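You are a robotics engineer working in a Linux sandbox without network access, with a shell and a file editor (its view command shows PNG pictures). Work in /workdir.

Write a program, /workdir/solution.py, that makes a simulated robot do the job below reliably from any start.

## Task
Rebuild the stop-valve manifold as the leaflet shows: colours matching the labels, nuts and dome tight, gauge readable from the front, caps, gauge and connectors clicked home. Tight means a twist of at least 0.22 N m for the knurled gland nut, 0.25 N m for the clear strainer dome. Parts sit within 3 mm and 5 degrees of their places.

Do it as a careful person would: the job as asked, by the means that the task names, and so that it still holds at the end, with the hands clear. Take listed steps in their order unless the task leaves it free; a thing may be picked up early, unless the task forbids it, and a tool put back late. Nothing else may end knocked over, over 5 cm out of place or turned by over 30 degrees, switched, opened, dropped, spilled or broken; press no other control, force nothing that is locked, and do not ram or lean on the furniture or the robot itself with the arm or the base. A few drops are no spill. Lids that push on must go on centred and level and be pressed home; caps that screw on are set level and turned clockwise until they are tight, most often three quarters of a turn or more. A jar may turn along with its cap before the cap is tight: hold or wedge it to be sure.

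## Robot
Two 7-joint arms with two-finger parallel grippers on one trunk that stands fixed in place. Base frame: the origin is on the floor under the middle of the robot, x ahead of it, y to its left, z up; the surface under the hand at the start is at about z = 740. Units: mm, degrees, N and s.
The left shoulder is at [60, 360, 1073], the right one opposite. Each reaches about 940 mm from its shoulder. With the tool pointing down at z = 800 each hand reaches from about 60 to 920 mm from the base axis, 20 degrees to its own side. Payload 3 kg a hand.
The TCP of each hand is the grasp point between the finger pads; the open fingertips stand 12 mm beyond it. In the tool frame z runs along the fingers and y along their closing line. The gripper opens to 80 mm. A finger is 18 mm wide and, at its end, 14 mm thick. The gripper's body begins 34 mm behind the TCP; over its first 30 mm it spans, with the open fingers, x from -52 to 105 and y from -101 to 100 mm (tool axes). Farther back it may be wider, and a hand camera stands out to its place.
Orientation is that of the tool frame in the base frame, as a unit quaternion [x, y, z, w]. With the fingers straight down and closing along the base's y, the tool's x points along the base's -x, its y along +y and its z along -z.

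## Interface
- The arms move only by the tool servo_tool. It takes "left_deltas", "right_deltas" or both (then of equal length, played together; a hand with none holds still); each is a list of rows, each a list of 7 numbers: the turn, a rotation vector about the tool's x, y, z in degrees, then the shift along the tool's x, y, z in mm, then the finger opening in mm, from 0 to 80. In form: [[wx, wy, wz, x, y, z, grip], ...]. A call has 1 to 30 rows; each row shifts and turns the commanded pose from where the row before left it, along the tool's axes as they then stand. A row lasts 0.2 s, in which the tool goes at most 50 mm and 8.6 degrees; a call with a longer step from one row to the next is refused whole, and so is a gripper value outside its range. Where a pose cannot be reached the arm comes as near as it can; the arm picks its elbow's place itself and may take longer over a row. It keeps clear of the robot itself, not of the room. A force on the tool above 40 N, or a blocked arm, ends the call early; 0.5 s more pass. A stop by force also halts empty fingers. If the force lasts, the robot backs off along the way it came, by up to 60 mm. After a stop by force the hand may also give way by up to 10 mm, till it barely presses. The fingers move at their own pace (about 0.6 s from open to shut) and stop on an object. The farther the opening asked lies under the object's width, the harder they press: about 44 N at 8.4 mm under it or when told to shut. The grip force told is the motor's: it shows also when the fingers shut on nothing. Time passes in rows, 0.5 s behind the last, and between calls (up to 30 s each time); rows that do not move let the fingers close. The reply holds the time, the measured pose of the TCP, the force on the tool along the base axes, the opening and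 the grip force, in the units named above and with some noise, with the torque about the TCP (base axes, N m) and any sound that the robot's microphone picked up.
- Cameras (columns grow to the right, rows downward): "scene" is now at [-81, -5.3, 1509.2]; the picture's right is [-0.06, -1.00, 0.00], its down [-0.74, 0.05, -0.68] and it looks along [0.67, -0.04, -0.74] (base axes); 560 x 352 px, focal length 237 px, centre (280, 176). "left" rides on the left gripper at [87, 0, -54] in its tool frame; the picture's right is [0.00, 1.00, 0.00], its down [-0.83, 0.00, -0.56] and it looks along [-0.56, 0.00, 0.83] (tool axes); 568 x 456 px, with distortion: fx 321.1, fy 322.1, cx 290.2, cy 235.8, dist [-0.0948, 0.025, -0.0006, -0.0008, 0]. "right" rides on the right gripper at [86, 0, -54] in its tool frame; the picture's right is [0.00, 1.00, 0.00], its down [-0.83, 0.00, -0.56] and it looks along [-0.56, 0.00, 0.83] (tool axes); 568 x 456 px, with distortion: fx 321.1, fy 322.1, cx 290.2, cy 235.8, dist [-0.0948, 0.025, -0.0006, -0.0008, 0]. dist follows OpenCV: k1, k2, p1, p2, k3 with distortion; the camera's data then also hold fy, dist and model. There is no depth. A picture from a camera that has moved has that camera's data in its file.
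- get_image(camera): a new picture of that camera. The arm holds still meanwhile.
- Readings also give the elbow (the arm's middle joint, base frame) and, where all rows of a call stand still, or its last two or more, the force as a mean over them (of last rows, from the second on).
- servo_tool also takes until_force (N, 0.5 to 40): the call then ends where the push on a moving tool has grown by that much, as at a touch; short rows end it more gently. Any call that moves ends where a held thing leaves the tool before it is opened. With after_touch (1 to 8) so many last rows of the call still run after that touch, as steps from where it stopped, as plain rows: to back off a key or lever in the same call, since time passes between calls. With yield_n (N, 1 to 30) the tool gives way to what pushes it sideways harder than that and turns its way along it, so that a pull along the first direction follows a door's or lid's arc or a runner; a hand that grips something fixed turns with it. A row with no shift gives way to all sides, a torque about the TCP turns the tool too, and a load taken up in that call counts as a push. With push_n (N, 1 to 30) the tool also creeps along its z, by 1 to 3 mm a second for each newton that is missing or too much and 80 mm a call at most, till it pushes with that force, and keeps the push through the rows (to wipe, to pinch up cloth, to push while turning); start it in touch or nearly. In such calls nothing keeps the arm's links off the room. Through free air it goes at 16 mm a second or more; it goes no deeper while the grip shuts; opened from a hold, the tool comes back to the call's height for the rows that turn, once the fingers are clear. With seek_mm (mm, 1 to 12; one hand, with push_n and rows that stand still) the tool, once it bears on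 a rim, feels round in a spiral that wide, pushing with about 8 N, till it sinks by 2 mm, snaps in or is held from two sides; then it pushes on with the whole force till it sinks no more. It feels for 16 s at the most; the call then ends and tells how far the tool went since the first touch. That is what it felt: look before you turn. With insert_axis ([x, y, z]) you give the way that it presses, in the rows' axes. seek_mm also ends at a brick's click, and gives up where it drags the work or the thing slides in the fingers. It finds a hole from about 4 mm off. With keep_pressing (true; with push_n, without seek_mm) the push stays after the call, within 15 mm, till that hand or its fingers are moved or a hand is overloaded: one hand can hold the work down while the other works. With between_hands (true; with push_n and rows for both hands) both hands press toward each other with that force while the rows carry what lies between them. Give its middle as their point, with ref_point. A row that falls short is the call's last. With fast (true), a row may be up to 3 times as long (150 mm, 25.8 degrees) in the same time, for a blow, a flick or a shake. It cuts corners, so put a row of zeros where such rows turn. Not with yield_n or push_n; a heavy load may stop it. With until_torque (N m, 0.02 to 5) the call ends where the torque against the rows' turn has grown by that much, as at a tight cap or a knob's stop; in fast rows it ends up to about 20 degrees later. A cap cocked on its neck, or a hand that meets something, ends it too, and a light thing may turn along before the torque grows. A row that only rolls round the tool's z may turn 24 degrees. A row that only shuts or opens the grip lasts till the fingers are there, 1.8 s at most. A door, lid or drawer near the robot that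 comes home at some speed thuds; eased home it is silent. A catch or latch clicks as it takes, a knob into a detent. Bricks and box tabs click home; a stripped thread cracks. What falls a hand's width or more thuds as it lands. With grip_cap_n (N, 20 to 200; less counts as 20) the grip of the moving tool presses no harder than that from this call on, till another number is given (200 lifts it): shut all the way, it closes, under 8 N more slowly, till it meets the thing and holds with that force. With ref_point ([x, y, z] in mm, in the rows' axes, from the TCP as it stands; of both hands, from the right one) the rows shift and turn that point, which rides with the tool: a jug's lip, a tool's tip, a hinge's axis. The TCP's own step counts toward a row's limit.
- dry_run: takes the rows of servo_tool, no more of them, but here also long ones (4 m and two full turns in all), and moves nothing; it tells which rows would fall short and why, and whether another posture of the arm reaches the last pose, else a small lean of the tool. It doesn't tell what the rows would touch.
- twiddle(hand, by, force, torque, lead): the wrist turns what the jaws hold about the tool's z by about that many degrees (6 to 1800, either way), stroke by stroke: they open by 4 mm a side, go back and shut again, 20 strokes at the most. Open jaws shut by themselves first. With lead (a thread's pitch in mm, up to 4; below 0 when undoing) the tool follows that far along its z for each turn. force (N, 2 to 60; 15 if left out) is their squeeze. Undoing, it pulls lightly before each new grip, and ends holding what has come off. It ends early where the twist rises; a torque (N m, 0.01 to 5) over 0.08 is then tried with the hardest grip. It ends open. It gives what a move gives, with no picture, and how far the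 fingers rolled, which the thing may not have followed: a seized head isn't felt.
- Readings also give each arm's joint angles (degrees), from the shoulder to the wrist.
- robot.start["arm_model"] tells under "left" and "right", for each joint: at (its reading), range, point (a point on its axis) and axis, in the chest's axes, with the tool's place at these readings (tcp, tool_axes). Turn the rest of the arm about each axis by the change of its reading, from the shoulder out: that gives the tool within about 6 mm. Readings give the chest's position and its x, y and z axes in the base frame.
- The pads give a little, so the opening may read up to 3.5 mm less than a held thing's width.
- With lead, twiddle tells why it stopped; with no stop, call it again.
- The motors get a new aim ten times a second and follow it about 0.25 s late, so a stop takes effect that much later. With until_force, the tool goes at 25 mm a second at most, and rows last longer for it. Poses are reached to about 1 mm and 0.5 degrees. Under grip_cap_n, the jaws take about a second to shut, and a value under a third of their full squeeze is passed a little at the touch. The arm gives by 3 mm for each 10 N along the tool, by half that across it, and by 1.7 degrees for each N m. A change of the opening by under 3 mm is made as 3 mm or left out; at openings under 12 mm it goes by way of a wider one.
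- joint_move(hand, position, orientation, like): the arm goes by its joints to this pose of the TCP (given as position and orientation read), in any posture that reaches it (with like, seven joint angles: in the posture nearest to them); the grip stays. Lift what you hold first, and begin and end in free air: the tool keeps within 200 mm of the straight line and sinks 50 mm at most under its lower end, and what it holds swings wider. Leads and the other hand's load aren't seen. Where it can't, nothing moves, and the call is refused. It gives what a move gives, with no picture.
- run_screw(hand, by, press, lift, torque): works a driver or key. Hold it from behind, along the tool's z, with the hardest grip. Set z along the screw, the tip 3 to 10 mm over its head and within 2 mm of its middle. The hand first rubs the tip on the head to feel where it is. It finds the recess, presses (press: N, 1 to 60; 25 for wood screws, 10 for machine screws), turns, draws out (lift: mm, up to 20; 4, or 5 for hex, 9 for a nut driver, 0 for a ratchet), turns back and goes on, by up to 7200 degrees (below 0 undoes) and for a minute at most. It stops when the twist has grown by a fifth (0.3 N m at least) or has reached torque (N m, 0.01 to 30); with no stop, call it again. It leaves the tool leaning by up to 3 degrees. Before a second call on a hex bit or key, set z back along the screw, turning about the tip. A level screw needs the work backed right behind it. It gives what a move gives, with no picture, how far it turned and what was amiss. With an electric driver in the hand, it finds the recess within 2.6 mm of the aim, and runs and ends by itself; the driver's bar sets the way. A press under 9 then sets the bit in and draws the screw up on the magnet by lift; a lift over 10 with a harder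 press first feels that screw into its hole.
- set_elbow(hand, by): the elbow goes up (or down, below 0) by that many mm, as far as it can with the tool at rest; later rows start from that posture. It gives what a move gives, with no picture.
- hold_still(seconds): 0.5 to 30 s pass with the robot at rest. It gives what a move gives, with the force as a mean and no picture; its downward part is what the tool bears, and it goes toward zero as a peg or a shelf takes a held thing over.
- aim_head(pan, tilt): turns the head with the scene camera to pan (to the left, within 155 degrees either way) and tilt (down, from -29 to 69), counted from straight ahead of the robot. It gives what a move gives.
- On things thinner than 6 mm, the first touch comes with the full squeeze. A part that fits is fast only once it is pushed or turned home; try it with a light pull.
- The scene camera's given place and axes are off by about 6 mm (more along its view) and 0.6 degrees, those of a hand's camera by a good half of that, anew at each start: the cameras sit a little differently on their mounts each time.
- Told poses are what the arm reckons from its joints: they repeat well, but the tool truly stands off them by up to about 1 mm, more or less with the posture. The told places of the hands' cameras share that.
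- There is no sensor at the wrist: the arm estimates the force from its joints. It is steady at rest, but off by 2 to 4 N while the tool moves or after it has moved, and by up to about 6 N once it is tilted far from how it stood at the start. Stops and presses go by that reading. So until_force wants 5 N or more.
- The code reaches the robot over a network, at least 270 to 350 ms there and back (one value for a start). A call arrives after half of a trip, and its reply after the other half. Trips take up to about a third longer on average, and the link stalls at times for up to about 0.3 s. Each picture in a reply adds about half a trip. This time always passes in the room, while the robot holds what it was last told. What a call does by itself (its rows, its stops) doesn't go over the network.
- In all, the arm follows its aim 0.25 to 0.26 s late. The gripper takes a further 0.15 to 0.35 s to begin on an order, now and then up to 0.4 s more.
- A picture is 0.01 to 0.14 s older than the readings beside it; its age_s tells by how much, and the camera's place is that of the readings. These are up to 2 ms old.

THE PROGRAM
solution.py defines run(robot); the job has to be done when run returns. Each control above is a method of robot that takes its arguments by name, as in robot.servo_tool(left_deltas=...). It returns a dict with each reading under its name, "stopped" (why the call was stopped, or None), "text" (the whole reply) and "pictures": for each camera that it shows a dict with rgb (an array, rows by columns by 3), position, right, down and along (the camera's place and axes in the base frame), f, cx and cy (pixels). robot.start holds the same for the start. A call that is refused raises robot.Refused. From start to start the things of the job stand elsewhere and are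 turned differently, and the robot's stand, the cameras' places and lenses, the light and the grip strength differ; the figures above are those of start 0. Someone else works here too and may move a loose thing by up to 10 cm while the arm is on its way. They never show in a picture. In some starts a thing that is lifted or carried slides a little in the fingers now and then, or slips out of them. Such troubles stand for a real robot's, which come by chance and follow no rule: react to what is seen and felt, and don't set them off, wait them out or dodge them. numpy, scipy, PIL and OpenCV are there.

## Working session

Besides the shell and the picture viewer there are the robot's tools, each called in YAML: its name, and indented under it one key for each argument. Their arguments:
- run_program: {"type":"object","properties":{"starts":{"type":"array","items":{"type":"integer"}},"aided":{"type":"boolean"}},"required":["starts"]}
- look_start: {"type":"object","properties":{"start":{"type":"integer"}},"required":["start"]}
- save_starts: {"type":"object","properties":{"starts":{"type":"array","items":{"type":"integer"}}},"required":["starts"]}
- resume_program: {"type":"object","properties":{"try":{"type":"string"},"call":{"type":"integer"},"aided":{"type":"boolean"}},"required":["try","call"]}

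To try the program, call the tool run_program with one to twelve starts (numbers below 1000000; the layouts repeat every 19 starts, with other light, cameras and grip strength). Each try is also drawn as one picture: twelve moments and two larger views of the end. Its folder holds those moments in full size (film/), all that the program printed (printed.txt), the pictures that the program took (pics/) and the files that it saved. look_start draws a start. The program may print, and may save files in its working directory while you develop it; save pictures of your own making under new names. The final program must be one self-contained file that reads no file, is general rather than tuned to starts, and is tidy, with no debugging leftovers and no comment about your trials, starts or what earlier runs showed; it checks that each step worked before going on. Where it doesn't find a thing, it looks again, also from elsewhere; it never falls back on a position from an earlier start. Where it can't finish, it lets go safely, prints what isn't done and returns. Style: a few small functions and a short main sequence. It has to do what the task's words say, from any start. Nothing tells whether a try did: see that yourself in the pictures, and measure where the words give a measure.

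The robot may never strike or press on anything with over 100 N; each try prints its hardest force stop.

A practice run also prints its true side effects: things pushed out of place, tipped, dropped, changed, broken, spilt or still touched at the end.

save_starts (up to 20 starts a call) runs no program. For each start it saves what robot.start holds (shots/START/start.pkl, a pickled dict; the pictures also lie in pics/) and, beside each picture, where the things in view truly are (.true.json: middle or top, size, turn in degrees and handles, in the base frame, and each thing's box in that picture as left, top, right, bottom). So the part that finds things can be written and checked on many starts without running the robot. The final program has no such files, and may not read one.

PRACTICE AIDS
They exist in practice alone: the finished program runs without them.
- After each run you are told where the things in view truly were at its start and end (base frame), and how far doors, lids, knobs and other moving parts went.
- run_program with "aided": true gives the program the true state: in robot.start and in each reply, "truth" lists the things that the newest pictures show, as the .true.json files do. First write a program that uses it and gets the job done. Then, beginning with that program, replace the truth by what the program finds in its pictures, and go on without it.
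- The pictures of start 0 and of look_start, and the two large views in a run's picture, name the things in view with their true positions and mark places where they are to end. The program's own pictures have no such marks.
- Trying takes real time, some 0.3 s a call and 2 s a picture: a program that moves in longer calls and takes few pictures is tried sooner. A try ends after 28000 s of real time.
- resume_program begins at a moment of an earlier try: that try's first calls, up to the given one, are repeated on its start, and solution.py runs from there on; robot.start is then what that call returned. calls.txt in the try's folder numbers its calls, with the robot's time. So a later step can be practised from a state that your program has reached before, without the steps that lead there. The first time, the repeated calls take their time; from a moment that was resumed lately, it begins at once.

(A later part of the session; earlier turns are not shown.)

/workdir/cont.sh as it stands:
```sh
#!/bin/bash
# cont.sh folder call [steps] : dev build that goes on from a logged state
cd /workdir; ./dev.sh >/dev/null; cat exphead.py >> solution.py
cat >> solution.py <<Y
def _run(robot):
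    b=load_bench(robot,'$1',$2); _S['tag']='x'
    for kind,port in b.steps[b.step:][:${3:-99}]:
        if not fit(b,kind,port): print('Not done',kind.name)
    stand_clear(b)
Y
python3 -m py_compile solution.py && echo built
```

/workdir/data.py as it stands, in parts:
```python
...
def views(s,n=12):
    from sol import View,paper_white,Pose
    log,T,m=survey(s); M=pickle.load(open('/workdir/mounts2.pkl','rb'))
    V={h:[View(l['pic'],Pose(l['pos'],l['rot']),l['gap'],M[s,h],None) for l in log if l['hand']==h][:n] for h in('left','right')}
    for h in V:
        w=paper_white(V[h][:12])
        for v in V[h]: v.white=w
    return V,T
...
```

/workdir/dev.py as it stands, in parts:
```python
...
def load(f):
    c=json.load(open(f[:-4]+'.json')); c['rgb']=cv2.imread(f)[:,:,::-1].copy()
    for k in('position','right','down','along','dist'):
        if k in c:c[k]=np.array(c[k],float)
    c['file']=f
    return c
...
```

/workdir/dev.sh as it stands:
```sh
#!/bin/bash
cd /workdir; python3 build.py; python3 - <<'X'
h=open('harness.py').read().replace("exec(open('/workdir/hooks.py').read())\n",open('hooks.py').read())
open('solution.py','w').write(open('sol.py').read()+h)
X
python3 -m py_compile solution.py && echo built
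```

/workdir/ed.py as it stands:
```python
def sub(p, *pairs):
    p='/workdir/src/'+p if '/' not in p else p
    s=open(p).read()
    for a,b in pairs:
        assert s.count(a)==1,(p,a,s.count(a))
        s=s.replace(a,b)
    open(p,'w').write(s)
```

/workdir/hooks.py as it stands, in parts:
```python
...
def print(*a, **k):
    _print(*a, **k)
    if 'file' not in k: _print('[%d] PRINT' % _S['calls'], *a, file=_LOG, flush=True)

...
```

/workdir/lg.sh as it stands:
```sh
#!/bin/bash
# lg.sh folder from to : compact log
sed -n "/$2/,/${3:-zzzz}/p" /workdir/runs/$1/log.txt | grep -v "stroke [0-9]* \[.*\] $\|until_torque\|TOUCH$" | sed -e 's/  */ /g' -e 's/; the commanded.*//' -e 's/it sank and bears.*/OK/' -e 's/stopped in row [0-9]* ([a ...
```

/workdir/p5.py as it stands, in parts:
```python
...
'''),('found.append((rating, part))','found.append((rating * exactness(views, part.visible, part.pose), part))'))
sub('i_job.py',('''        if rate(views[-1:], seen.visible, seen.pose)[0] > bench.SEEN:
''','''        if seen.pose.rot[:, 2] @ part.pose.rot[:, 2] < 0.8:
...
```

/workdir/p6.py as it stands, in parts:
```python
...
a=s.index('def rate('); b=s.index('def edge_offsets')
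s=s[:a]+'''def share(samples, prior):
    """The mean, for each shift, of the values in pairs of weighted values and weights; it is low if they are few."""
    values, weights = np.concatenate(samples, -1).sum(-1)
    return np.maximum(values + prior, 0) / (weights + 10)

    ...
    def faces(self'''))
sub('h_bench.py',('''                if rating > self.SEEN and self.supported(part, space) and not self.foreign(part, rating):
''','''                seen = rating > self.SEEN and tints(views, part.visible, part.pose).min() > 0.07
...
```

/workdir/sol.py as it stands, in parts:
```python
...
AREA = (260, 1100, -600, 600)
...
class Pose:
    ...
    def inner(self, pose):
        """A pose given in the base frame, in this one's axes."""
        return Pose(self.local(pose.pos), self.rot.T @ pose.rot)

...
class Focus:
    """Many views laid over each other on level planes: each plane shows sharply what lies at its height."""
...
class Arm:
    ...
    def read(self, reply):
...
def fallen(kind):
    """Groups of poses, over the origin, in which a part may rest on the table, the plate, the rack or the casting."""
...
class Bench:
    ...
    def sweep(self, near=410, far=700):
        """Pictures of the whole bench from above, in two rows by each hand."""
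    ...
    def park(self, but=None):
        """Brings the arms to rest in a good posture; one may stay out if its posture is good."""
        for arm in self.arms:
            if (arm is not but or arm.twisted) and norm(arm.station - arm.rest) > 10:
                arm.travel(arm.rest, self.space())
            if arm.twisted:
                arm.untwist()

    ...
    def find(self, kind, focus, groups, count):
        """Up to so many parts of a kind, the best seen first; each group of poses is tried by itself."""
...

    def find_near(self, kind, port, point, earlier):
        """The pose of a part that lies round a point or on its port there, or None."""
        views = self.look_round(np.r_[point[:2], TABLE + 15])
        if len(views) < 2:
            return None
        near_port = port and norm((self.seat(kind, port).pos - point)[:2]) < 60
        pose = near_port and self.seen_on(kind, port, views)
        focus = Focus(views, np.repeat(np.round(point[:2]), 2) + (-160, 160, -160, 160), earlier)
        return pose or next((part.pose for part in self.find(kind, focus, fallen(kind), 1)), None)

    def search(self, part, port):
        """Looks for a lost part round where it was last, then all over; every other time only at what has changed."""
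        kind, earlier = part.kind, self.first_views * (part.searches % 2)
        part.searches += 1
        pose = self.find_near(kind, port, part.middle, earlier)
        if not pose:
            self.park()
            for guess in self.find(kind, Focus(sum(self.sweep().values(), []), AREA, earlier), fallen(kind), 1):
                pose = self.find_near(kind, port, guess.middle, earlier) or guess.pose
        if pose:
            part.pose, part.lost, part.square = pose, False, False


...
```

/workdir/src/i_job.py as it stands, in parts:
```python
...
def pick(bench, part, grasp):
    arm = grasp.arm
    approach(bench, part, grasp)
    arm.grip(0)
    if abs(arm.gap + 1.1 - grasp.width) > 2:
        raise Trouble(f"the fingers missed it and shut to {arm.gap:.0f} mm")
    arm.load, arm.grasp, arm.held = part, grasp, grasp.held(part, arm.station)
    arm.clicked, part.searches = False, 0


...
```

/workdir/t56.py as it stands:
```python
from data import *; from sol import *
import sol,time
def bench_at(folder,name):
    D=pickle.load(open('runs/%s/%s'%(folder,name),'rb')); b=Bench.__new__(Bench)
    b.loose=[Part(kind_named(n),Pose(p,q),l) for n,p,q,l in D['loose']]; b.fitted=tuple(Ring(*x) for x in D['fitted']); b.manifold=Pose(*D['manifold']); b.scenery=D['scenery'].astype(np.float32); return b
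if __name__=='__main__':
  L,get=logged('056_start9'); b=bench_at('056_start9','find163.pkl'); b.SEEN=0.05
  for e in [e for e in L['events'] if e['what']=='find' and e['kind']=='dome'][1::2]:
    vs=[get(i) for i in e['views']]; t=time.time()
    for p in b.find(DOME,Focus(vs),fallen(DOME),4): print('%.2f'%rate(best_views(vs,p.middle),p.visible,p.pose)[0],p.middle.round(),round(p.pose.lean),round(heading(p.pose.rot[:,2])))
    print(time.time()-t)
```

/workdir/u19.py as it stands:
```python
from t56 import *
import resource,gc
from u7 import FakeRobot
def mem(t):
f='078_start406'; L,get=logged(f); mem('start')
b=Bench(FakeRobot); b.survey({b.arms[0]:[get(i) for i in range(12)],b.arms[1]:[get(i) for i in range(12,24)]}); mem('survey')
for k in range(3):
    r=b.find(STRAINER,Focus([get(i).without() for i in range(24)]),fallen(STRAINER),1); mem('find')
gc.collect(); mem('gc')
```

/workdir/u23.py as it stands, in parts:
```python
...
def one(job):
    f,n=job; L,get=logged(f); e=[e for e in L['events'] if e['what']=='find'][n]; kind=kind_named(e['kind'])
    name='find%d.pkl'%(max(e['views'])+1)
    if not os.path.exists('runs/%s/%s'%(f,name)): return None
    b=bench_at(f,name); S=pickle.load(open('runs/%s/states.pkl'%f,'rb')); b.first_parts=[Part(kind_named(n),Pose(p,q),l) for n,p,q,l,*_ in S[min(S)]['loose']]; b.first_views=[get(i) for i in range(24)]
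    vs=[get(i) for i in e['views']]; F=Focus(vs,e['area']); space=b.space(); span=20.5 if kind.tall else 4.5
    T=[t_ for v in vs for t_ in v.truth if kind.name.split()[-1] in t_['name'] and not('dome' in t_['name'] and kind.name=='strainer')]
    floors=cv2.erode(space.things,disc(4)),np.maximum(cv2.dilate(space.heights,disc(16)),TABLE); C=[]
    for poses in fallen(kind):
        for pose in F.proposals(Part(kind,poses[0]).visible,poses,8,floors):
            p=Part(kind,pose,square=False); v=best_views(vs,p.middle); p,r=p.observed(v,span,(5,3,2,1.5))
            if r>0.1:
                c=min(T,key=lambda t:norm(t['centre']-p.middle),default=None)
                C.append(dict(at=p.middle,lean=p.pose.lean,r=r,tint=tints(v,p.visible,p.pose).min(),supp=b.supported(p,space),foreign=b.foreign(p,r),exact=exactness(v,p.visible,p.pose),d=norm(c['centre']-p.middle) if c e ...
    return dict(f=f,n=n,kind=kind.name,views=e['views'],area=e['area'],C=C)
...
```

resume_program:
  try: "078_start404"
  call: 713
  aided: true

```text
start 404: the program ran to its end; ended at 2075 s after 160 calls; force stops 0; side effects: none; picture: runs/080_start404/film.png
truly, at the start (base frame, mm): red valve cartridge middle [717.0, -358.0, 767.0], turned 178.0 degrees; black handwheel middle [415.0, -230.0, 746.0], turned -88.0 degrees; blue valve cartridge middle [752.0, 195.0, 767.0], turned -8.0 degrees; black handwheel middle [647.0, -288.0, 746.0], turned -9.0 degrees; green valve cartridge middle [474.0, 9.0, 767.0], turned 71.0 degrees; black handwheel middle [486.0, -219.0, 746.0], turned -164.0 degrees; orange sealing ring middle [755.0, -274.0, 744.0], turned 89.0 degrees; gauze strainer middle [473.0, 73.0, 768.0], turned -53.0 degrees; knurled gland nut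 middle [535.0, 186.0, 747.0], turned -99.0 degrees; white hose connector middle [731.0, -25.0, 771.0], turned -90.0 degrees; knurled gland nut middle [603.0, 170.0, 747.0], turned -87.0 degrees; blue index cap middle [504.0, -126.0, 747.0], turned 179.0 degrees; white hose connector middle [732.0, -75.0, 771.0], turned -90.0 degrees; knurled gland nut middle [667.0, 173.0, 747.0], turned -88.0 degrees; green index cap middle [522.0, 5.0, 747.0], turned -86.0 degrees; white hose connector middle [732.0, -125.0, 771.0], turned -90.0 degrees
truly, at the end (base frame, mm): black handwheel middle [650.0, -127.0, 826.0], turned -89.0 degrees; blue valve cartridge middle [650.0, -127.0, 813.0], turned 26.0 degrees; black handwheel middle [651.0, -193.0, 826.0], turned -45.0 degrees; black handwheel middle [650.0, -61.0, 826.0], turned -180.0 degrees; gauze strainer middle [650.0, 69.0, 814.0], turned 108.0 degrees; knurled gland nut middle [650.0, -127.0, 803.0], turned 168.0 degrees; white hose connector middle [731.0, -25.0, 771.0], turned -90.0 degrees; knurled gland nut middle [650.0, -61.0, 803.0], turned -107.0 degrees; blue index cap middle [650.0, -127.0, 839.0], turned 179.0 degrees; white hose connector middle [732.0, -75.0, 771.0], turned -90.0 degrees; knurled gland nut middle [651.0, -193.0, 803.0], turned -123.0 degrees; green index cap middle [651.0, -194.0, 839.0], turned -66.0 degrees; white hose connector middle [732.0, -125.0, 771.0], turned -90.0 degrees; clear strainer dome middle [650.0, 69.0, 821.0], turned 124.0 degrees; pressure gauge middle [732.0, -190.0, 768.0], turned -90.0 degrees; parsley seedling middle [505.0, 447.0, 787.0], turned -90.0 degrees
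dome: the fingers missed it and shut to 50 mm
dome: the fingers missed it and shut to 51 mm
calls 160 clock 2074.8 real 294
```

```bash
cd /workdir; python3 - <<'E'
from ed import sub
sub('i_job.py',('    if abs(arm.gap + 1.1 - grasp.width) > 2:\n','    if not -2 < arm.gap + 1.1 - grasp.width < 2 + grasp.width / 13:\n'))
E
./cont.sh 078_start404 797 1; cat >> solution.py <<'E'
_holds=holds; _K=dict(n=0); _pick=pick
def holds(arm,part,tilt,bank): return [h for h in _holds(arm,part,tilt,bank) if h[1].endwise or _K['n']>=2]
def pick(b,part,g):
    _K['n']+=1; return _pick(b,part,g)
E
```

```text
built
```

resume_program:
  try: "078_start404"
  call: 797
  aided: true

```text
start 404: the program ran to its end; ended at 2382 s after 169 calls; force stops 0; side effects: none; picture: runs/081_start404/film.png
truly, at the start (base frame, mm): red valve cartridge middle [717.0, -358.0, 767.0], turned 178.0 degrees; black handwheel middle [415.0, -230.0, 746.0], turned -88.0 degrees; blue valve cartridge middle [752.0, 195.0, 767.0], turned -8.0 degrees; black handwheel middle [647.0, -288.0, 746.0], turned -9.0 degrees; green valve cartridge middle [474.0, 9.0, 767.0], turned 71.0 degrees; black handwheel middle [486.0, -219.0, 746.0], turned -164.0 degrees; orange sealing ring middle [755.0, -274.0, 744.0], turned 89.0 degrees; gauze strainer middle [473.0, 73.0, 768.0], turned -53.0 degrees; knurled gland nut middle [535.0, 186.0, 747.0], turned -99.0 degrees; white hose connector middle [731.0, -25.0, 771.0], turned -90.0 degrees; knurled gland nut middle [603.0, 170.0, 747.0], turned -87.0 degrees; blue index cap middle [504.0, -126.0, 747.0], turned 179.0 degrees; white hose connector middle [732.0, -75.0, 771.0], turned -90.0 degrees; knurled gland nut middle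 [667.0, 173.0, 747.0], turned -88.0 degrees; green index cap middle [522.0, 5.0, 747.0], turned -86.0 degrees; white hose connector middle [732.0, -125.0, 771.0], turned -90.0 degrees
truly, at the end (base frame, mm): black handwheel middle [651.0, -127.0, 826.0], turned -90.0 degrees; blue valve cartridge middle [651.0, -127.0, 813.0], turned 26.0 degrees; black handwheel middle [651.0, -193.0, 826.0], turned -45.0 degrees; black handwheel middle [651.0, -61.0, 826.0], turned 180.0 degrees; orange sealing ring middle [652.0, 69.0, 790.0], turned 17.0 degrees; gauze strainer middle [652.0, 69.0, 814.0], turned 107.0 degrees; knurled gland nut middle [651.0, -128.0, 803.0], turned 168.0 degrees; white hose connector middle [731.0, -25.0, 771.0], turned -90.0 degrees; knurled gland nut middle [651.0, -62.0, 803.0], turned -107.0 degrees; blue index cap middle [651.0, -127.0, 839.0], turned 179.0 degrees; white hose connector middle [732.0, -75.0, 771.0], turned -90.0 degrees; knurled gland nut middle [651.0, -194.0, 803.0], turned -124.0 degrees; green index cap middle [651.0, -194.0, 839.0], turned -66.0 degrees; white hose connector middle [732.0, -125.0, 771.0], turned -90.0 degrees; clear strainer dome middle [651.0, 68.0, 821.0], turned 165.0 degrees; pressure gauge middle [732.0, -190.0, 768.0], turned -90.0 degrees
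dome: it slipped out of the fingers
calls 169 clock 2382.2 real 278
```

```bash
cd /workdir; W=170 ./lg.sh 081_start404 "PLAN" | grep "PLAN\|PRINT\|held\|FOUND\|SET\|heard\|truth"
```

```text
[9] PLAN dome (0, 130) [466.46 90.82 767.8 ] lean 94 left yaw 31 tilt 0 ENDWISE h 26 c42 STAGE t=1914 cpu 9s J3 [34, 44]
[17] held [ 0.39 -26.44 21.78] [ 0.05 86.05] gap 54.0 J [4, 23, 23, 142, -28, 19, 83]
[23] SET DOWN [389.65 -30.32 765.8 ] lean 94 lost True [389.5 -30.9 843.9 -60. -0.1 0.06]
[41] FOUND [388.24 -32.03 765.71] lean 95 err [-0.76 -0.03 0.71] #12
[41] truth [([389.0, -32.0, 765.0], 94)]
[41] PLAN dome (0, 130) [365.47 -45.39 767.95] lean 95 left yaw -60 tilt 0 ENDWISE h 26 c42 STAGE t=2012 cpu 7s J3 [16, 63]
[50] held [ 0.25 -26.43 20.77] [-0.08 85.75] gap 54.2 J [6, 33, 39, 131, -44, 30, 22]
[55] SET DOWN [390.13 -29.93 765.77] lean 94 lost True [390.1 -30.1 843. -60. 0.1 -0.06]
[71] FOUND [389. -32.57 765.69] lean 95 err [-1. -0.57 0.69] #20
[71] truth [([390.0, -32.0, 765.0], 94)]
[71] PLAN dome (0, 130) [366.23 -45.92 768.02] lean 95 right yaw 30 tilt -55 h 40 c15 STAGE t=2108 cpu 11s J3 [18, 66]
[81] held [25.37 -0.26 34.24] [-39.06 0.38] gap 46.0 J [-99, -68, 128, 89, 44, 107, -18]
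[87] SET DOWN [390.41 49.47 766.5 ] lean 0 lost False [391.2 48.4 837.3 120.19 38.86 -0.13]
[87] PLAN dome (0, 130) [390.41 49.47 740. ] lean 0 left yaw -45 tilt 0 h 40 c1 t=2172 cpu 1s J3 [18, 135]
[97] held [-0.17 0. 42.6 ] [ 0.06 -0. ] gap 46.4 J [-2, 28, 38, 142, -47, 23, 32]
[98] {} [388.6 50.5 898.7] F [ 0.9 0.2 -2.2] gap 36.5 : the held thing left the tool
[98] PRINT dome: it slipped out of the fingers
[117] FOUND [406.45 60.86 766.25] lean 4 err [-1.55 -0.14 -0.75] #31
[117] truth [([408.0, 61.0, 767.0], 0)]
[117] PLAN dome (0, 130) [404.62 60.19 739.82] lean 4 right yaw 105 tilt 0 h 40 c2 t=2249 cpu 2s J3 [24, 41]
[127] held [-0.53 -0. 42.6 ] [0.11 0. ] gap 45.8 J [-76, -47, 129, 122, 60, 41, -93]
[169] PRINT calls 169 clock 2382.2 real 278
```

```bash
cd /workdir; grep -n "SEARCH strainer" runs/078_start405/log.txt | head -2; ls runs/078_start405/views.pkl 2>&1; python3 - <<'E'
# the first views of the cut-off run, rebuilt from the pictures' files
import json,glob,pickle,numpy as np
from sol import *
f='runs/078_start405'
fs=[p for p in sorted(glob.glob(f+'/pics/*.png'),key=lambda p:int(p.split('/')[-1].split('_')[0])) if not p.split('/')[-1].startswith('000')]
print(len(fs),fs[0],open(fs[0][:-4]+'.json').read()[:600])
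L=pickle.load(open('runs/078_start406/views.pkl','rb'))['views'][0]; print({k:v for k,v in L.items() if k!='truth'})
E
```

```text
211:[500] SEARCH strainer [808.8 204.3 900.3]
218:[569] SEARCH strainer [808.8 204.3 900.3]
ls: cannot access 'runs/078_start405/views.pkl': No such file or directory
268 runs/078_start405/pics/007_left.png {"position": [322.9, 351.5, 1082.9], "right": [0.0001, 1.0, -0.0012], "down": [0.8272, 0.0006, 0.562], "along": [0.562, -0.0011, -0.8272], "f": 321.1, "cx": 290.2, "cy": 235.8, "fy": 322.1, "dist": [-0.0948, 0.025, -0.0006, -0.0008, 0], "model": "radial", "age_s": 0.097}
{'tag': '', 'call': 6, 'hand': 'left', 'tool': (array([ 409.7,  350.6, 1029.5]), array([[-9.999980e-01,  1.999996e-06, -1.999996e-03],
       [-1.999996e-06,  9.999980e-01,  1.999996e-03],
       [ 1.999996e-03,  1.999996e-03, -9.999960e-01]])), 'gap': 80.0, 'mount': array([0., 0., 0., 0., 0., 0.]), 'white': None, 'pic': {'position': array([ 323.8,  350.3, 1082.9]), 'right': array([5.e-04, 1.e+00, 6.e-04]), 'down': array([ 8.276e-01, -8.000e-04,  5.614e-01]), 'along': array([ 5.614e-01,  3.000e-04, -8.276e-01]), 'f': 321.1, 'cx': 290.2, 'cy': 235.8, 'fy': 322.1, 'dist': array([-0.0948,  0.025 , -0.0006, -0.0008,  0.    ]), 'model': 'radial', 'age_s': 0.039}}
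```

```bash
cd /workdir; python3 - <<'E'
import json,glob,pickle,numpy as np
from sol import *
f='runs/078_start405'
fs=[p for p in sorted(glob.glob(f+'/pics/*.png'),key=lambda p:int(p.split('/')[-1].split('_')[0])) if not p.split('/')[-1].startswith('000')]
S=pickle.load(open(f+'/states.pkl','rb')); D=S[min(S)]; V=[]; told={}
def cam(p):
    j=json.load(open(p[:-4]+'.json')); return j,Pose(np.array(j['position']),np.array([j['right'],j['down'],j['along']]).T)
R=pickle.load(open('runs/078_start406/views.pkl','rb'))['views']
for i,p in enumerate(fs):
    hand=p.split('_')[-1][:-4]; j,c=cam(p)
    if hand not in told: told[hand]=Pose(*R[i]['tool']).inner(c)
    m=told[hand]; rot=c.rot@m.rot.T; a=D['arms'][hand=='right']
    V.append(dict(tag='',call=0,hand=hand,tool=(c.pos-rot@m.pos,rot),gap=80.0,mount=a['mount'],white=a['white'],truth=[dict(name='gauze strainer',centre=np.array([760,318,753.]),tilt=89)],pic=j))
ev=[]
for p in sorted(glob.glob(f+'/find*.pkl'),key=lambda p:int(p.split('find')[1][:-4])):
    n=int(p.split('find')[1][:-4])
    if n>100: 
        full=n in(152,181,210,239); ev.append(dict(what='find',kind='strainer',views=list(range(n-(24 if full else 5),n)),area=AREA if full else np.array([649,969,44,364.])))
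pickle.dump(dict(views=V,events=ev),open(f+'/views.pkl','wb'))
E
sed -e "s/F=Focus(vs,e\['area'\])/F=Focus(vs,e['area'],b.first_views*int(os.environ.get('DIFF',0)))/" -i u23.py; DIFF=1 python3 u23.py c405.pkl 078_start405; python3 u24.py c405.pkl | sed 's/  */ /g' | sed -n '1p;6,$p'; python3 u22.py 078_start405 strainer 0,1 760 318
```

```text
4
done 4
0.2 0.07 {'ok': 4, 'bad': 0, 'none': 0, 'unk': 0}
123 5
128 24
   [762. 321. 762.] L92 r 0.14 tints [0.16 0.38] supp True foreign False exact 0.31
       139 dark [ 0.06 -0.02 -0.92] steel [-0.02  0.05 -0.77]
       138 steel [-0.05  0.06 -0.52]
       137 steel [-0.04  0.06 -0.51]
```

```bash
cd /workdir; (DIFF=1 nohup python3 u23.py cands2.pkl '06*' '075*' '076*' '077*' '078_start40[12346]' > u23.out 2>&1; touch u23.done) & sleep 575; cat u23.out
```

```text
142
```

```bash
cd /workdir; for i in $(seq 57); do [ -f u23.done ] && break; sleep 10; done; cat u23.out
```

```text
142
done 142
```

```bash
cd /workdir; for i in $(seq 57); do [ -f u23.done ] && break; sleep 10; done; cat u23.out; [ -f u23.done ] && python3 - <<'E' | sed 's/  */ /g'
import sys; sys.argv=['','cands1.pkl']
from u24 import *
B={(r['f'],r['n']):r for r in pickle.load(open('cands2.pkl','rb'))}; same=0
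def s(c): return '%s L%.0f r%.2f e%.2f d%.0f'%(c['at'].round().astype(int),c['lean'],c['r'],c['exact'],c['d']) if c else 'NONE'
for r in R:
    q=B.get((r['f'],r['n']))
    if not q: continue
    a,b=pick(r),pick(q)
    if a is None and b is None or a and b and np.linalg.norm(a['at']-b['at'])<5 and abs(a['lean']-b['lean'])<12: same+=1
    else: print(r['f'][:3]+'_'+r['f'].split('start')[1],r['kind'],r['n'],len(r['views']),'plain',s(a),'| diff',s(b))
print('same',same)
E
```

```text
142
done 142
060_215 strainer 7 5 plain [751 218 755] L90 r0.27 e0.39 d3 | diff [749 219 761] L84 r0.24 e0.20 d8
060_215 strainer 8 5 plain [751 217 754] L94 r0.31 e0.38 d2 | diff NONE
060_215 strainer 9 5 plain [751 218 754] L93 r0.30 e0.39 d2 | diff [748 219 766] L97 r0.20 e0.30 d13
060_215 connector 11 5 plain [789 70 769] L0 r0.61 e0.49 d2 | diff [790 70 763] L177 r0.48 e0.34 d8
060_216 dome 2 5 plain [797 290 766] L0 r0.39 e0.48 d1 | diff NONE
060_217 gland nut 6 5 plain [552 91 746] L0 r0.71 e0.56 d1 | diff [552 91 748] L180 r0.54 e0.34 d1
060_217 dome 12 24 plain [951 131 765] L103 r0.40 e0.39 d2 | diff [951 131 767] L81 r0.34 e0.46 d1
060_217 connector 15 5 plain [753 -5 752] L87 r0.40 e0.57 d1 | diff NONE
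060_219 strainer 4 5 plain [588 132 768] L3 r0.51 e0.56 d2 | diff NONE
060_219 connector 5 5 plain [ 787 -102 771] L0 r0.66 e0.68 d1 | diff [ 919 -231 809] L172 r0.23 e0.32 d139
060_220 connector 20 5 plain [736 -94 767] L0 r0.67 e0.68 d4 | diff [736 -94 761] L180 r0.63 e0.53 d10
068_304 strainer 1 2 plain [948 304 767] L0 r0.60 e0.55 dnan | diff [1041 391 784] L89 r0.24 e0.62 dnan
076_316 dome 1 5 plain [775 291 766] L93 r0.22 e0.24 dnan | diff NONE
078_402 gauge 9 24 plain NONE | diff [ 893 -179 767] L43 r0.30 e0.34 dnan
078_402 gauge 20 3 plain NONE | diff [729 -22 769] L92 r0.21 e0.52 d228
078_403 connector 18 5 plain [485 -99 753] L91 r0.48 e0.65 d266 | diff NONE
078_403 gauge 20 24 plain NONE | diff [420 84 754] L60 r0.29 e0.48 dnan
078_403 gauge 22 24 plain NONE | diff [420 84 753] L61 r0.30 e0.49 dnan
same 124
```

```bash
cd /workdir; python3 - <<'E'
from ed import sub
sub('h_bench.py',
('def find_near(self, kind, port, point, earlier):','def find_near(self, kind, port, point, earlier=()):'),
('''        """Looks for a lost part round where it was last, then all over; every other time only at what has changed."""
        kind, earlier = part.kind, self.first_views * (part.searches % 2)
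        part.searches += 1
        pose = self.find_near(kind, port, part.middle, earlier)
        if not pose:
            self.park()
            for guess in self.find(kind, Focus(sum(self.sweep().values(), []), AREA, earlier), fallen(kind), 1):
                pose = self.find_near(kind, port, guess.middle, earlier) or guess.pose
''','''        """Looks for a lost part round where it was last, then all over; by turns one look heeds only what is new."""
        near, far = (self.first_views, ()) if part.searches % 2 else ((), self.first_views)
        part.searches += 1
        pose = self.find_near(part.kind, port, part.middle, near)
        if not pose:
            self.park()
            for guess in self.find(part.kind, Focus(sum(self.sweep().values(), []), AREA, far), fallen(part.kind), 1):
                pose = self.find_near(part.kind, port, guess.middle) or guess.pose
'''))
E
python3 build.py; awk 'length>120' sol.py; sed -i 's/Focus(\[get(i).without() for i in range(24)\])/Focus([get(i) for i in range(24)],AREA,b.first_views)/' u19.py; python3 u19.py; python3 -m pyflakes sol.py 2>&1 | head; ./dev.sh
```

```text
start [102, 102] cpu 1
survey [420, 479] cpu 48
find [523, 595] cpu 68
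find [592, 595] cpu 88
find [540, 595] cpu 109
gc [540, 595] cpu 109
python3.13: No module named pyflakes
built
```

```bash
cd /workdir; sed -i 's/^_P = .*/_P = dict(cartridge=.3, nut=.4, handwheel=.25, cap=.3, ring=.5, strainer=.6, dome=.9, gauge=.7, connector=.3)/' drops.py; ./dev.sh; cat drops.py >> solution.py; python3 -m py_compile solution.py
```

```text
built
```

run_program:
  starts: [407,408,409,410,411]
  aided: true

```text
start 407: the program ran to its end; ended at 3495 s after 1577 calls; force stops 0; side effects: none; picture: runs/082_start407/film.png
truly, at the start (base frame, mm): red valve cartridge middle [745.0, 157.0, 767.0], turned 176.0 degrees; black handwheel middle [521.0, -256.0, 746.0], turned 15.0 degrees; blue valve cartridge middle [940.0, 176.0, 767.0], turned -68.0 degrees; black handwheel middle [561.0, -343.0, 746.0], turned -35.0 degrees; green valve cartridge middle [848.0, 1.0, 767.0], turned 9.0 degrees; black handwheel middle [640.0, -374.0, 746.0], turned -105.0 degrees; orange sealing ring middle [789.0, -365.0, 744.0], turned -69.0 degrees; gauze strainer middle [806.0, 129.0, 768.0], turned -81.0 degrees; knurled gland nut middle [552.0, 92.0, 747.0], turned -118.0 degrees; red index cap middle [541.0, -5.0, 747.0], turned -9.0 degrees; white hose connector middle [793.0, -92.0, 771.0], turned -92.0 degrees; knurled gland nut middle [652.0, 144.0, 747.0], turned -80.0 degrees; blue index cap middle [511.0, -55.0, 747.0], turned -78.0 degrees; white hose connector middle [792.0, -142.0, 771.0], turned -92.0 degrees; knurled gland nut middle [712.0, 109.0, 747.0], turned -97.0 degrees; green index cap middle [521.0, -105.0, 747.0], turned -17.0 degrees
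truly, at the end (base frame, mm): red valve cartridge middle [700.0, -111.0, 813.0], turned 94.0 degrees; black handwheel middle [700.0, -177.0, 826.0], turned 48.0 degrees; black handwheel middle [700.0, -244.0, 826.0], turned -10.0 degrees; black handwheel middle [700.0, -111.0, 826.0], turned -89.0 degrees; gauze strainer middle [700.0, 18.0, 814.0], turned -96.0 degrees; knurled gland nut middle [700.0, -112.0, 803.0], turned -162.0 degrees; white hose connector middle [754.0, -174.0, 751.0], turned 173.0 degrees; knurled gland nut middle [700.0, -178.0, 803.0], turned -157.0 degrees; blue index cap middle [700.0, -178.0, 839.0], turned -78.0 degrees; white hose connector middle [642.0, -112.0, 789.0], turned 148.0 degrees; knurled gland nut middle [700.0, -244.0, 803.0], turned -149.0 degrees; green index cap middle [700.0, -244.0, 839.0], turned -32.0 degrees; white hose connector middle [642.0, -178.0, 788.0], turned -73.0 degrees; clear strainer dome middle [700.0, 18.0, 821.0], turned -92.0 degrees; pressure gauge middle [700.0, -49.0, 793.0], turned -90.0 degrees; slotted plant pot middle [555.0, 474.0, 771.0], turned -90.0 degrees
red cartridge: it slipped out of the fingers
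red cartridge: the hand cannot come down on it
red cartridge: it is not where it was seen
blue cartridge: it slipped out of the fingers
gland nut: it slipped out of the fingers
red cap: it slipped out of the fingers
red cap: it is not where it was seen
red cap: the fingers missed it and shut to 14 mm
red cap: it is not where it was seen
red cap: it does not lie as it was seen
red cap: it is not where it was seen
red cap: it does not lie as it was seen
red cap: none is seen where a hand can take it
Not done: red cap
sealing ring: it slipped out of the fingers
dome: it slipped out of the fingers
gauge: it slipped out of the fingers
gauge: it is not where it was seen
gauge: none is seen where a hand can take it
gauge: it is not where it was seen
gauge: none is seen where a hand can take it
gauge: it is not where it was seen
gauge: the hand cannot bring it to its port
connector: it slipped out of the fingers
connector: it slipped out of the fingers
connector: none is seen where a hand can take it
connector: none is seen where a hand can take it
connector: none is seen where a hand can take it
connector: none is seen where a hand can take it
connector: none is seen where a hand can take it
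connector: none is seen where a hand can take it
Not done: connector
calls 1577 clock 3494.4 real 2467

start 408: the program ran to its end; ended at 2174 s after 936 calls; force stops 0; side effects: none; picture: runs/082_start408/film.png
truly, at the start (base frame, mm): red valve cartridge middle [412.0, 50.0, 767.0], turned -151.0 degrees; black handwheel middle [395.0, -254.0, 746.0], turned 142.0 degrees; blue valve cartridge middle [803.0, -162.0, 767.0], turned -177.0 degrees; black handwheel middle [622.0, -336.0, 746.0], turned 91.0 degrees; green valve cartridge middle [472.0, 102.0, 767.0], turned -99.0 degrees; black handwheel middle [704.0, -297.0, 746.0], turned -25.0 degrees; orange sealing ring middle [792.0, -352.0, 744.0], turned -99.0 degrees; gauze strainer middle [880.0, 209.0, 768.0], turned 114.0 degrees; knurled gland nut middle [475.0, 177.0, 747.0], turned -44.0 degrees; red index cap middle [473.0, -54.0, 747.0], turned -111.0 degrees; white hose connector middle [748.0, -52.0, 771.0], turned -90.0 degrees; knurled gland nut middle [574.0, 171.0, 747.0], turned -97.0 degrees; blue index cap middle [511.0, -170.0, 747.0], turned -79.0 degrees; white hose connector middle [748.0, -102.0, 771.0], turned -90.0 degrees; knurled gland nut middle [652.0, 165.0, 747.0], turned -107.0 degrees; green index cap middle [475.0, -124.0, 747.0], turned -101.0 degrees
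truly, at the end (base frame, mm): black handwheel middle [650.0, -63.0, 826.0], turned -135.0 degrees; black handwheel middle [649.0, -128.0, 826.0], turned 0.0 degrees; black handwheel middle [650.0, -194.0, 826.0], turned 45.0 degrees; gauze strainer middle [650.0, 68.0, 814.0], turned 152.0 degrees; knurled gland nut middle [650.0, -128.0, 803.0], turned -159.0 degrees; white hose connector middle [592.0, -62.0, 789.0], turned 165.0 degrees; knurled gland nut middle [650.0, -62.0, 803.0], turned -94.0 degrees; blue index cap middle [650.0, -128.0, 839.0], turned -139.0 degrees; white hose connector middle [592.0, -194.0, 788.0], turned -109.0 degrees; knurled gland nut middle [650.0, -194.0, 803.0], turned 158.0 degrees; green index cap middle [650.0, -194.0, 839.0], turned -150.0 degrees; white hose connector middle [592.0, -128.0, 789.0], turned -74.0 degrees; clear strainer dome middle [650.0, 68.0, 821.0], turned -109.0 degrees; pressure gauge middle [650.0, 1.0, 793.0], turned -90.0 degrees; slotted plant pot middle [505.0, 524.0, 771.0], turned -90.0 degrees; parsley seedling middle [505.0, 447.0, 787.0], turned -90.0 degrees
blue cartridge: it slipped out of the fingers
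green cartridge: it slipped out of the fingers
gland nut: it slipped out of the fingers
red cap: it slipped out of the fingers
dome: it slipped out of the fingers
gauge: it slipped out of the fingers
gauge: the hand cannot bring it to its port
connector: it slipped out of the fingers
calls 936 clock 2173.6 real 1488

start 409: the program ran to its end; ended at 1638 s after 801 calls; force stops 0; side effects: none; picture: runs/082_start409/film.png
truly, at the start (base frame, mm): red valve cartridge middle [844.0, -141.0, 767.0], turned 1.0 degrees; black handwheel middle [541.0, -421.0, 746.0], turned -75.0 degrees; blue valve cartridge middle [849.0, 3.0, 767.0], turned -37.0 degrees; black handwheel middle [508.0, -325.0, 746.0], turned -75.0 degrees; green valve cartridge middle [844.0, -48.0, 767.0], turned 51.0 degrees; black handwheel middle [468.0, -172.0, 746.0], turned 73.0 degrees; orange sealing ring middle [638.0, -352.0, 744.0], turned -99.0 degrees; gauze strainer middle [586.0, 132.0, 768.0], turned 110.0 degrees; knurled gland nut middle [480.0, 31.0, 747.0], turned 17.0 degrees; red index cap middle [557.0, -115.0, 747.0], turned 86.0 degrees; white hose connector middle [788.0, -102.0, 771.0], turned -90.0 degrees; knurled gland nut middle [651.0, 116.0, 747.0], turned -70.0 degrees; blue index cap middle [567.0, -203.0, 747.0], turned -66.0 degrees; white hose connector middle [788.0, -152.0, 771.0], turned -90.0 degrees; knurled gland nut middle [736.0, 126.0, 747.0], turned -64.0 degrees; green index cap middle [553.0, 2.0, 747.0], turned -73.0 degrees
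truly, at the end (base frame, mm): red valve cartridge middle [700.0, -113.0, 813.0], turned -92.0 degrees; black handwheel middle [700.0, -179.0, 826.0], turned -1.0 degrees; black handwheel middle [700.0, -245.0, 826.0], turned -135.0 degrees; black handwheel middle [701.0, -114.0, 826.0], turned 90.0 degrees; orange sealing ring middle [652.0, -144.0, 768.0], turned 145.0 degrees; gauze strainer middle [586.0, 132.0, 768.0], turned 110.0 degrees; knurled gland nut middle [700.0, -113.0, 803.0], turned 38.0 degrees; red index cap middle [700.0, -113.0, 839.0], turned 145.0 degrees; white hose connector middle [642.0, -112.0, 789.0], turned 60.0 degrees; knurled gland nut middle [700.0, -179.0, 803.0], turned -25.0 degrees; blue index cap middle [700.0, -179.0, 839.0], turned -108.0 degrees; white hose connector middle [642.0, -178.0, 789.0], turned 119.0 degrees; knurled gland nut middle [699.0, -245.0, 803.0], turned 69.0 degrees; green index cap middle [699.0, -244.0, 839.0], turned -89.0 degrees; white hose connector middle [641.0, -244.0, 789.0], turned -90.0 degrees; clear strainer dome middle [831.0, 131.0, 767.0], turned -75.0 degrees
red cartridge: it slipped out of the fingers
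gland nut: it slipped out of the fingers
handwheel: it slipped out of the fingers
sealing ring: it slipped out of the fingers
sealing ring: none is seen where a hand can take it
sealing ring: none is seen where a hand can take it
sealing ring: none is seen where a hand can take it
sealing ring: none is seen where a hand can take it
sealing ring: none is seen where a hand can take it
sealing ring: none is seen where a hand can take it
Not done: sealing ring
Not done: strainer
Not done: dome
calls 801 clock 1637.6 real 1129

start 410: the program ran to its end; ended at 2320 s after 997 calls; force stops 0; side effects: none; picture: runs/082_start410/film.png
truly, at the start (base frame, mm): red valve cartridge middle [804.0, 58.0, 767.0], turned 80.0 degrees; black handwheel middle [448.0, -165.0, 746.0], turned -49.0 degrees; blue valve cartridge middle [443.0, 121.0, 767.0], turned 128.0 degrees; black handwheel middle [446.0, -235.0, 746.0], turned 1.0 degrees; green valve cartridge middle [715.0, 155.0, 767.0], turned -37.0 degrees; black handwheel middle [607.0, -377.0, 746.0], turned -95.0 degrees; orange sealing ring middle [686.0, -348.0, 744.0], turned -83.0 degrees; gauze strainer middle [440.0, 48.0, 768.0], turned 21.0 degrees; knurled gland nut middle [543.0, 142.0, 747.0], turned -17.0 degrees; red index cap middle [513.0, -122.0, 747.0], turned -96.0 degrees; white hose connector middle [736.0, -93.0, 771.0], turned -90.0 degrees; knurled gland nut middle [602.0, 125.0, 747.0], turned -90.0 degrees; white hose connector middle [735.0, -143.0, 771.0], turned -90.0 degrees; knurled gland nut middle [664.0, 131.0, 747.0], turned -88.0 degrees; green index cap middle [470.0, -54.0, 747.0], turned -90.0 degrees; white hose connector middle [735.0, -193.0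, 771.0], turned -90.0 degrees
truly, at the end (base frame, mm): red valve cartridge middle [649.0, -112.0, 813.0], turned -131.0 degrees; black handwheel middle [649.0, -112.0, 826.0], turned -90.0 degrees; black handwheel middle [649.0, -244.0, 826.0], turned 89.0 degrees; black handwheel middle [650.0, -178.0, 826.0], turned -45.0 degrees; orange sealing ring middle [648.0, 18.0, 790.0], turned -111.0 degrees; gauze strainer middle [648.0, 18.0, 814.0], turned 37.0 degrees; knurled gland nut middle [649.0, -178.0, 803.0], turned -133.0 degrees; red index cap middle [649.0, -112.0, 839.0], turned 177.0 degrees; white hose connector middle [591.0, -112.0, 789.0], turned -121.0 degrees; knurled gland nut middle [649.0, -112.0, 803.0], turned -48.0 degrees; blue index cap middle [649.0, -178.0, 839.0], turned 34.0 degrees; white hose connector middle [591.0, -244.0, 789.0], turned 155.0 degrees; knurled gland nut middle [649.0, -244.0, 803.0], turned 113.0 degrees; green index cap middle [649.0, -244.0, 839.0], turned -150.0 degrees; white hose connector middle [591.0, -178.0, 789.0], turned 105.0 degrees; clear strainer dome middle [649.0, 18.0, 821.0], turned -14.0 degrees
red cartridge: it slipped out of the fingers
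red cartridge: it slipped out of the fingers
red cartridge: the fingers missed it and shut to 0 mm
red cartridge: the fingers missed it and shut to 0 mm
blue cartridge: it is not where it was seen
gland nut: it slipped out of the fingers
gland nut: it slipped out of the fingers
handwheel: it slipped out of the fingers
handwheel: it slipped out of the fingers
gauge: it slipped out of the fingers
connector: it slipped out of the fingers
calls 997 clock 2319.4 real 1555

start 411: the program ran to its end; ended at 1512 s after 704 calls; force stops 0; side effects: none; picture: runs/082_start411/film.png
truly, at the start (base frame, mm): red valve cartridge middle [466.0, -100.0, 767.0], turned -101.0 degrees; black handwheel middle [480.0, -261.0, 746.0], turned -168.0 degrees; blue valve cartridge middle [789.0, 78.0, 767.0], turned 25.0 degrees; black handwheel middle [428.0, -22.0, 746.0], turned 63.0 degrees; green valve cartridge middle [676.0, -283.0, 767.0], turned 8.0 degrees; black handwheel middle [564.0, -283.0, 746.0], turned 117.0 degrees; orange sealing ring middle [734.0, -279.0, 744.0], turned -79.0 degrees; gauze strainer middle [858.0, 258.0, 768.0], turned -104.0 degrees; knurled gland nut middle [403.0, 124.0, 747.0], turned -51.0 degrees; red index cap middle [505.0, -26.0, 747.0], turned -68.0 degrees; white hose connector middle [748.0, -2.0, 771.0], turned -90.0 degrees; knurled gland nut middle [509.0, 191.0, 747.0], turned -105.0 degrees; blue index cap middle [483.0, 21.0, 747.0], turned 168.0 degrees; white hose connector middle [748.0, -52.0, 771.0], turned -90.0 degrees; knurled gland nut middle [597.0, 248.0, 747.0], turned -104.0 degrees; green index cap middle [517.0, 69.0, 747.0], turned 118.0 degrees
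truly, at the end (base frame, mm): red valve cartridge middle [650.0, -11.0, 813.0], turned -85.0 degrees; black handwheel middle [651.0, -77.0, 826.0], turned -135.0 degrees; blue valve cartridge middle [651.0, -77.0, 813.0], turned 9.0 degrees; black handwheel middle [651.0, -11.0, 826.0], turned 45.0 degrees; green valve cartridge middle [651.0, -143.0, 813.0], turned 24.0 degrees; black handwheel middle [651.0, -143.0, 826.0], turned 136.0 degrees; orange sealing ring middle [648.0, 119.0, 790.0], turned -73.0 degrees; gauze strainer middle [649.0, 120.0, 814.0], turned 135.0 degrees; knurled gland nut middle [650.0, -11.0, 803.0], turned -89.0 degrees; red index cap middle [650.0, -11.0, 839.0], turned -53.0 degrees; white hose connector middle [592.0, -11.0, 789.0], turned -120.0 degrees; knurled gland nut middle [650.0, -77.0, 803.0], turned -145.0 degrees; blue index cap middle [651.0, -77.0, 839.0], turned 151.0 degrees; white hose connector middle [592.0, -77.0, 789.0], turned 120.0 degrees; knurled gland nut middle [651.0, -143.0, 803.0], turned 143.0 degrees; green index cap middle [651.0, -143.0, 839.0], turned 121.0 degrees
strainer: it slipped out of the fingers
strainer: it is not where it was seen
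dome: it slipped out of the fingers
gauge: it has turned in the fingers
calls 704 clock 1511.7 real 1085
```

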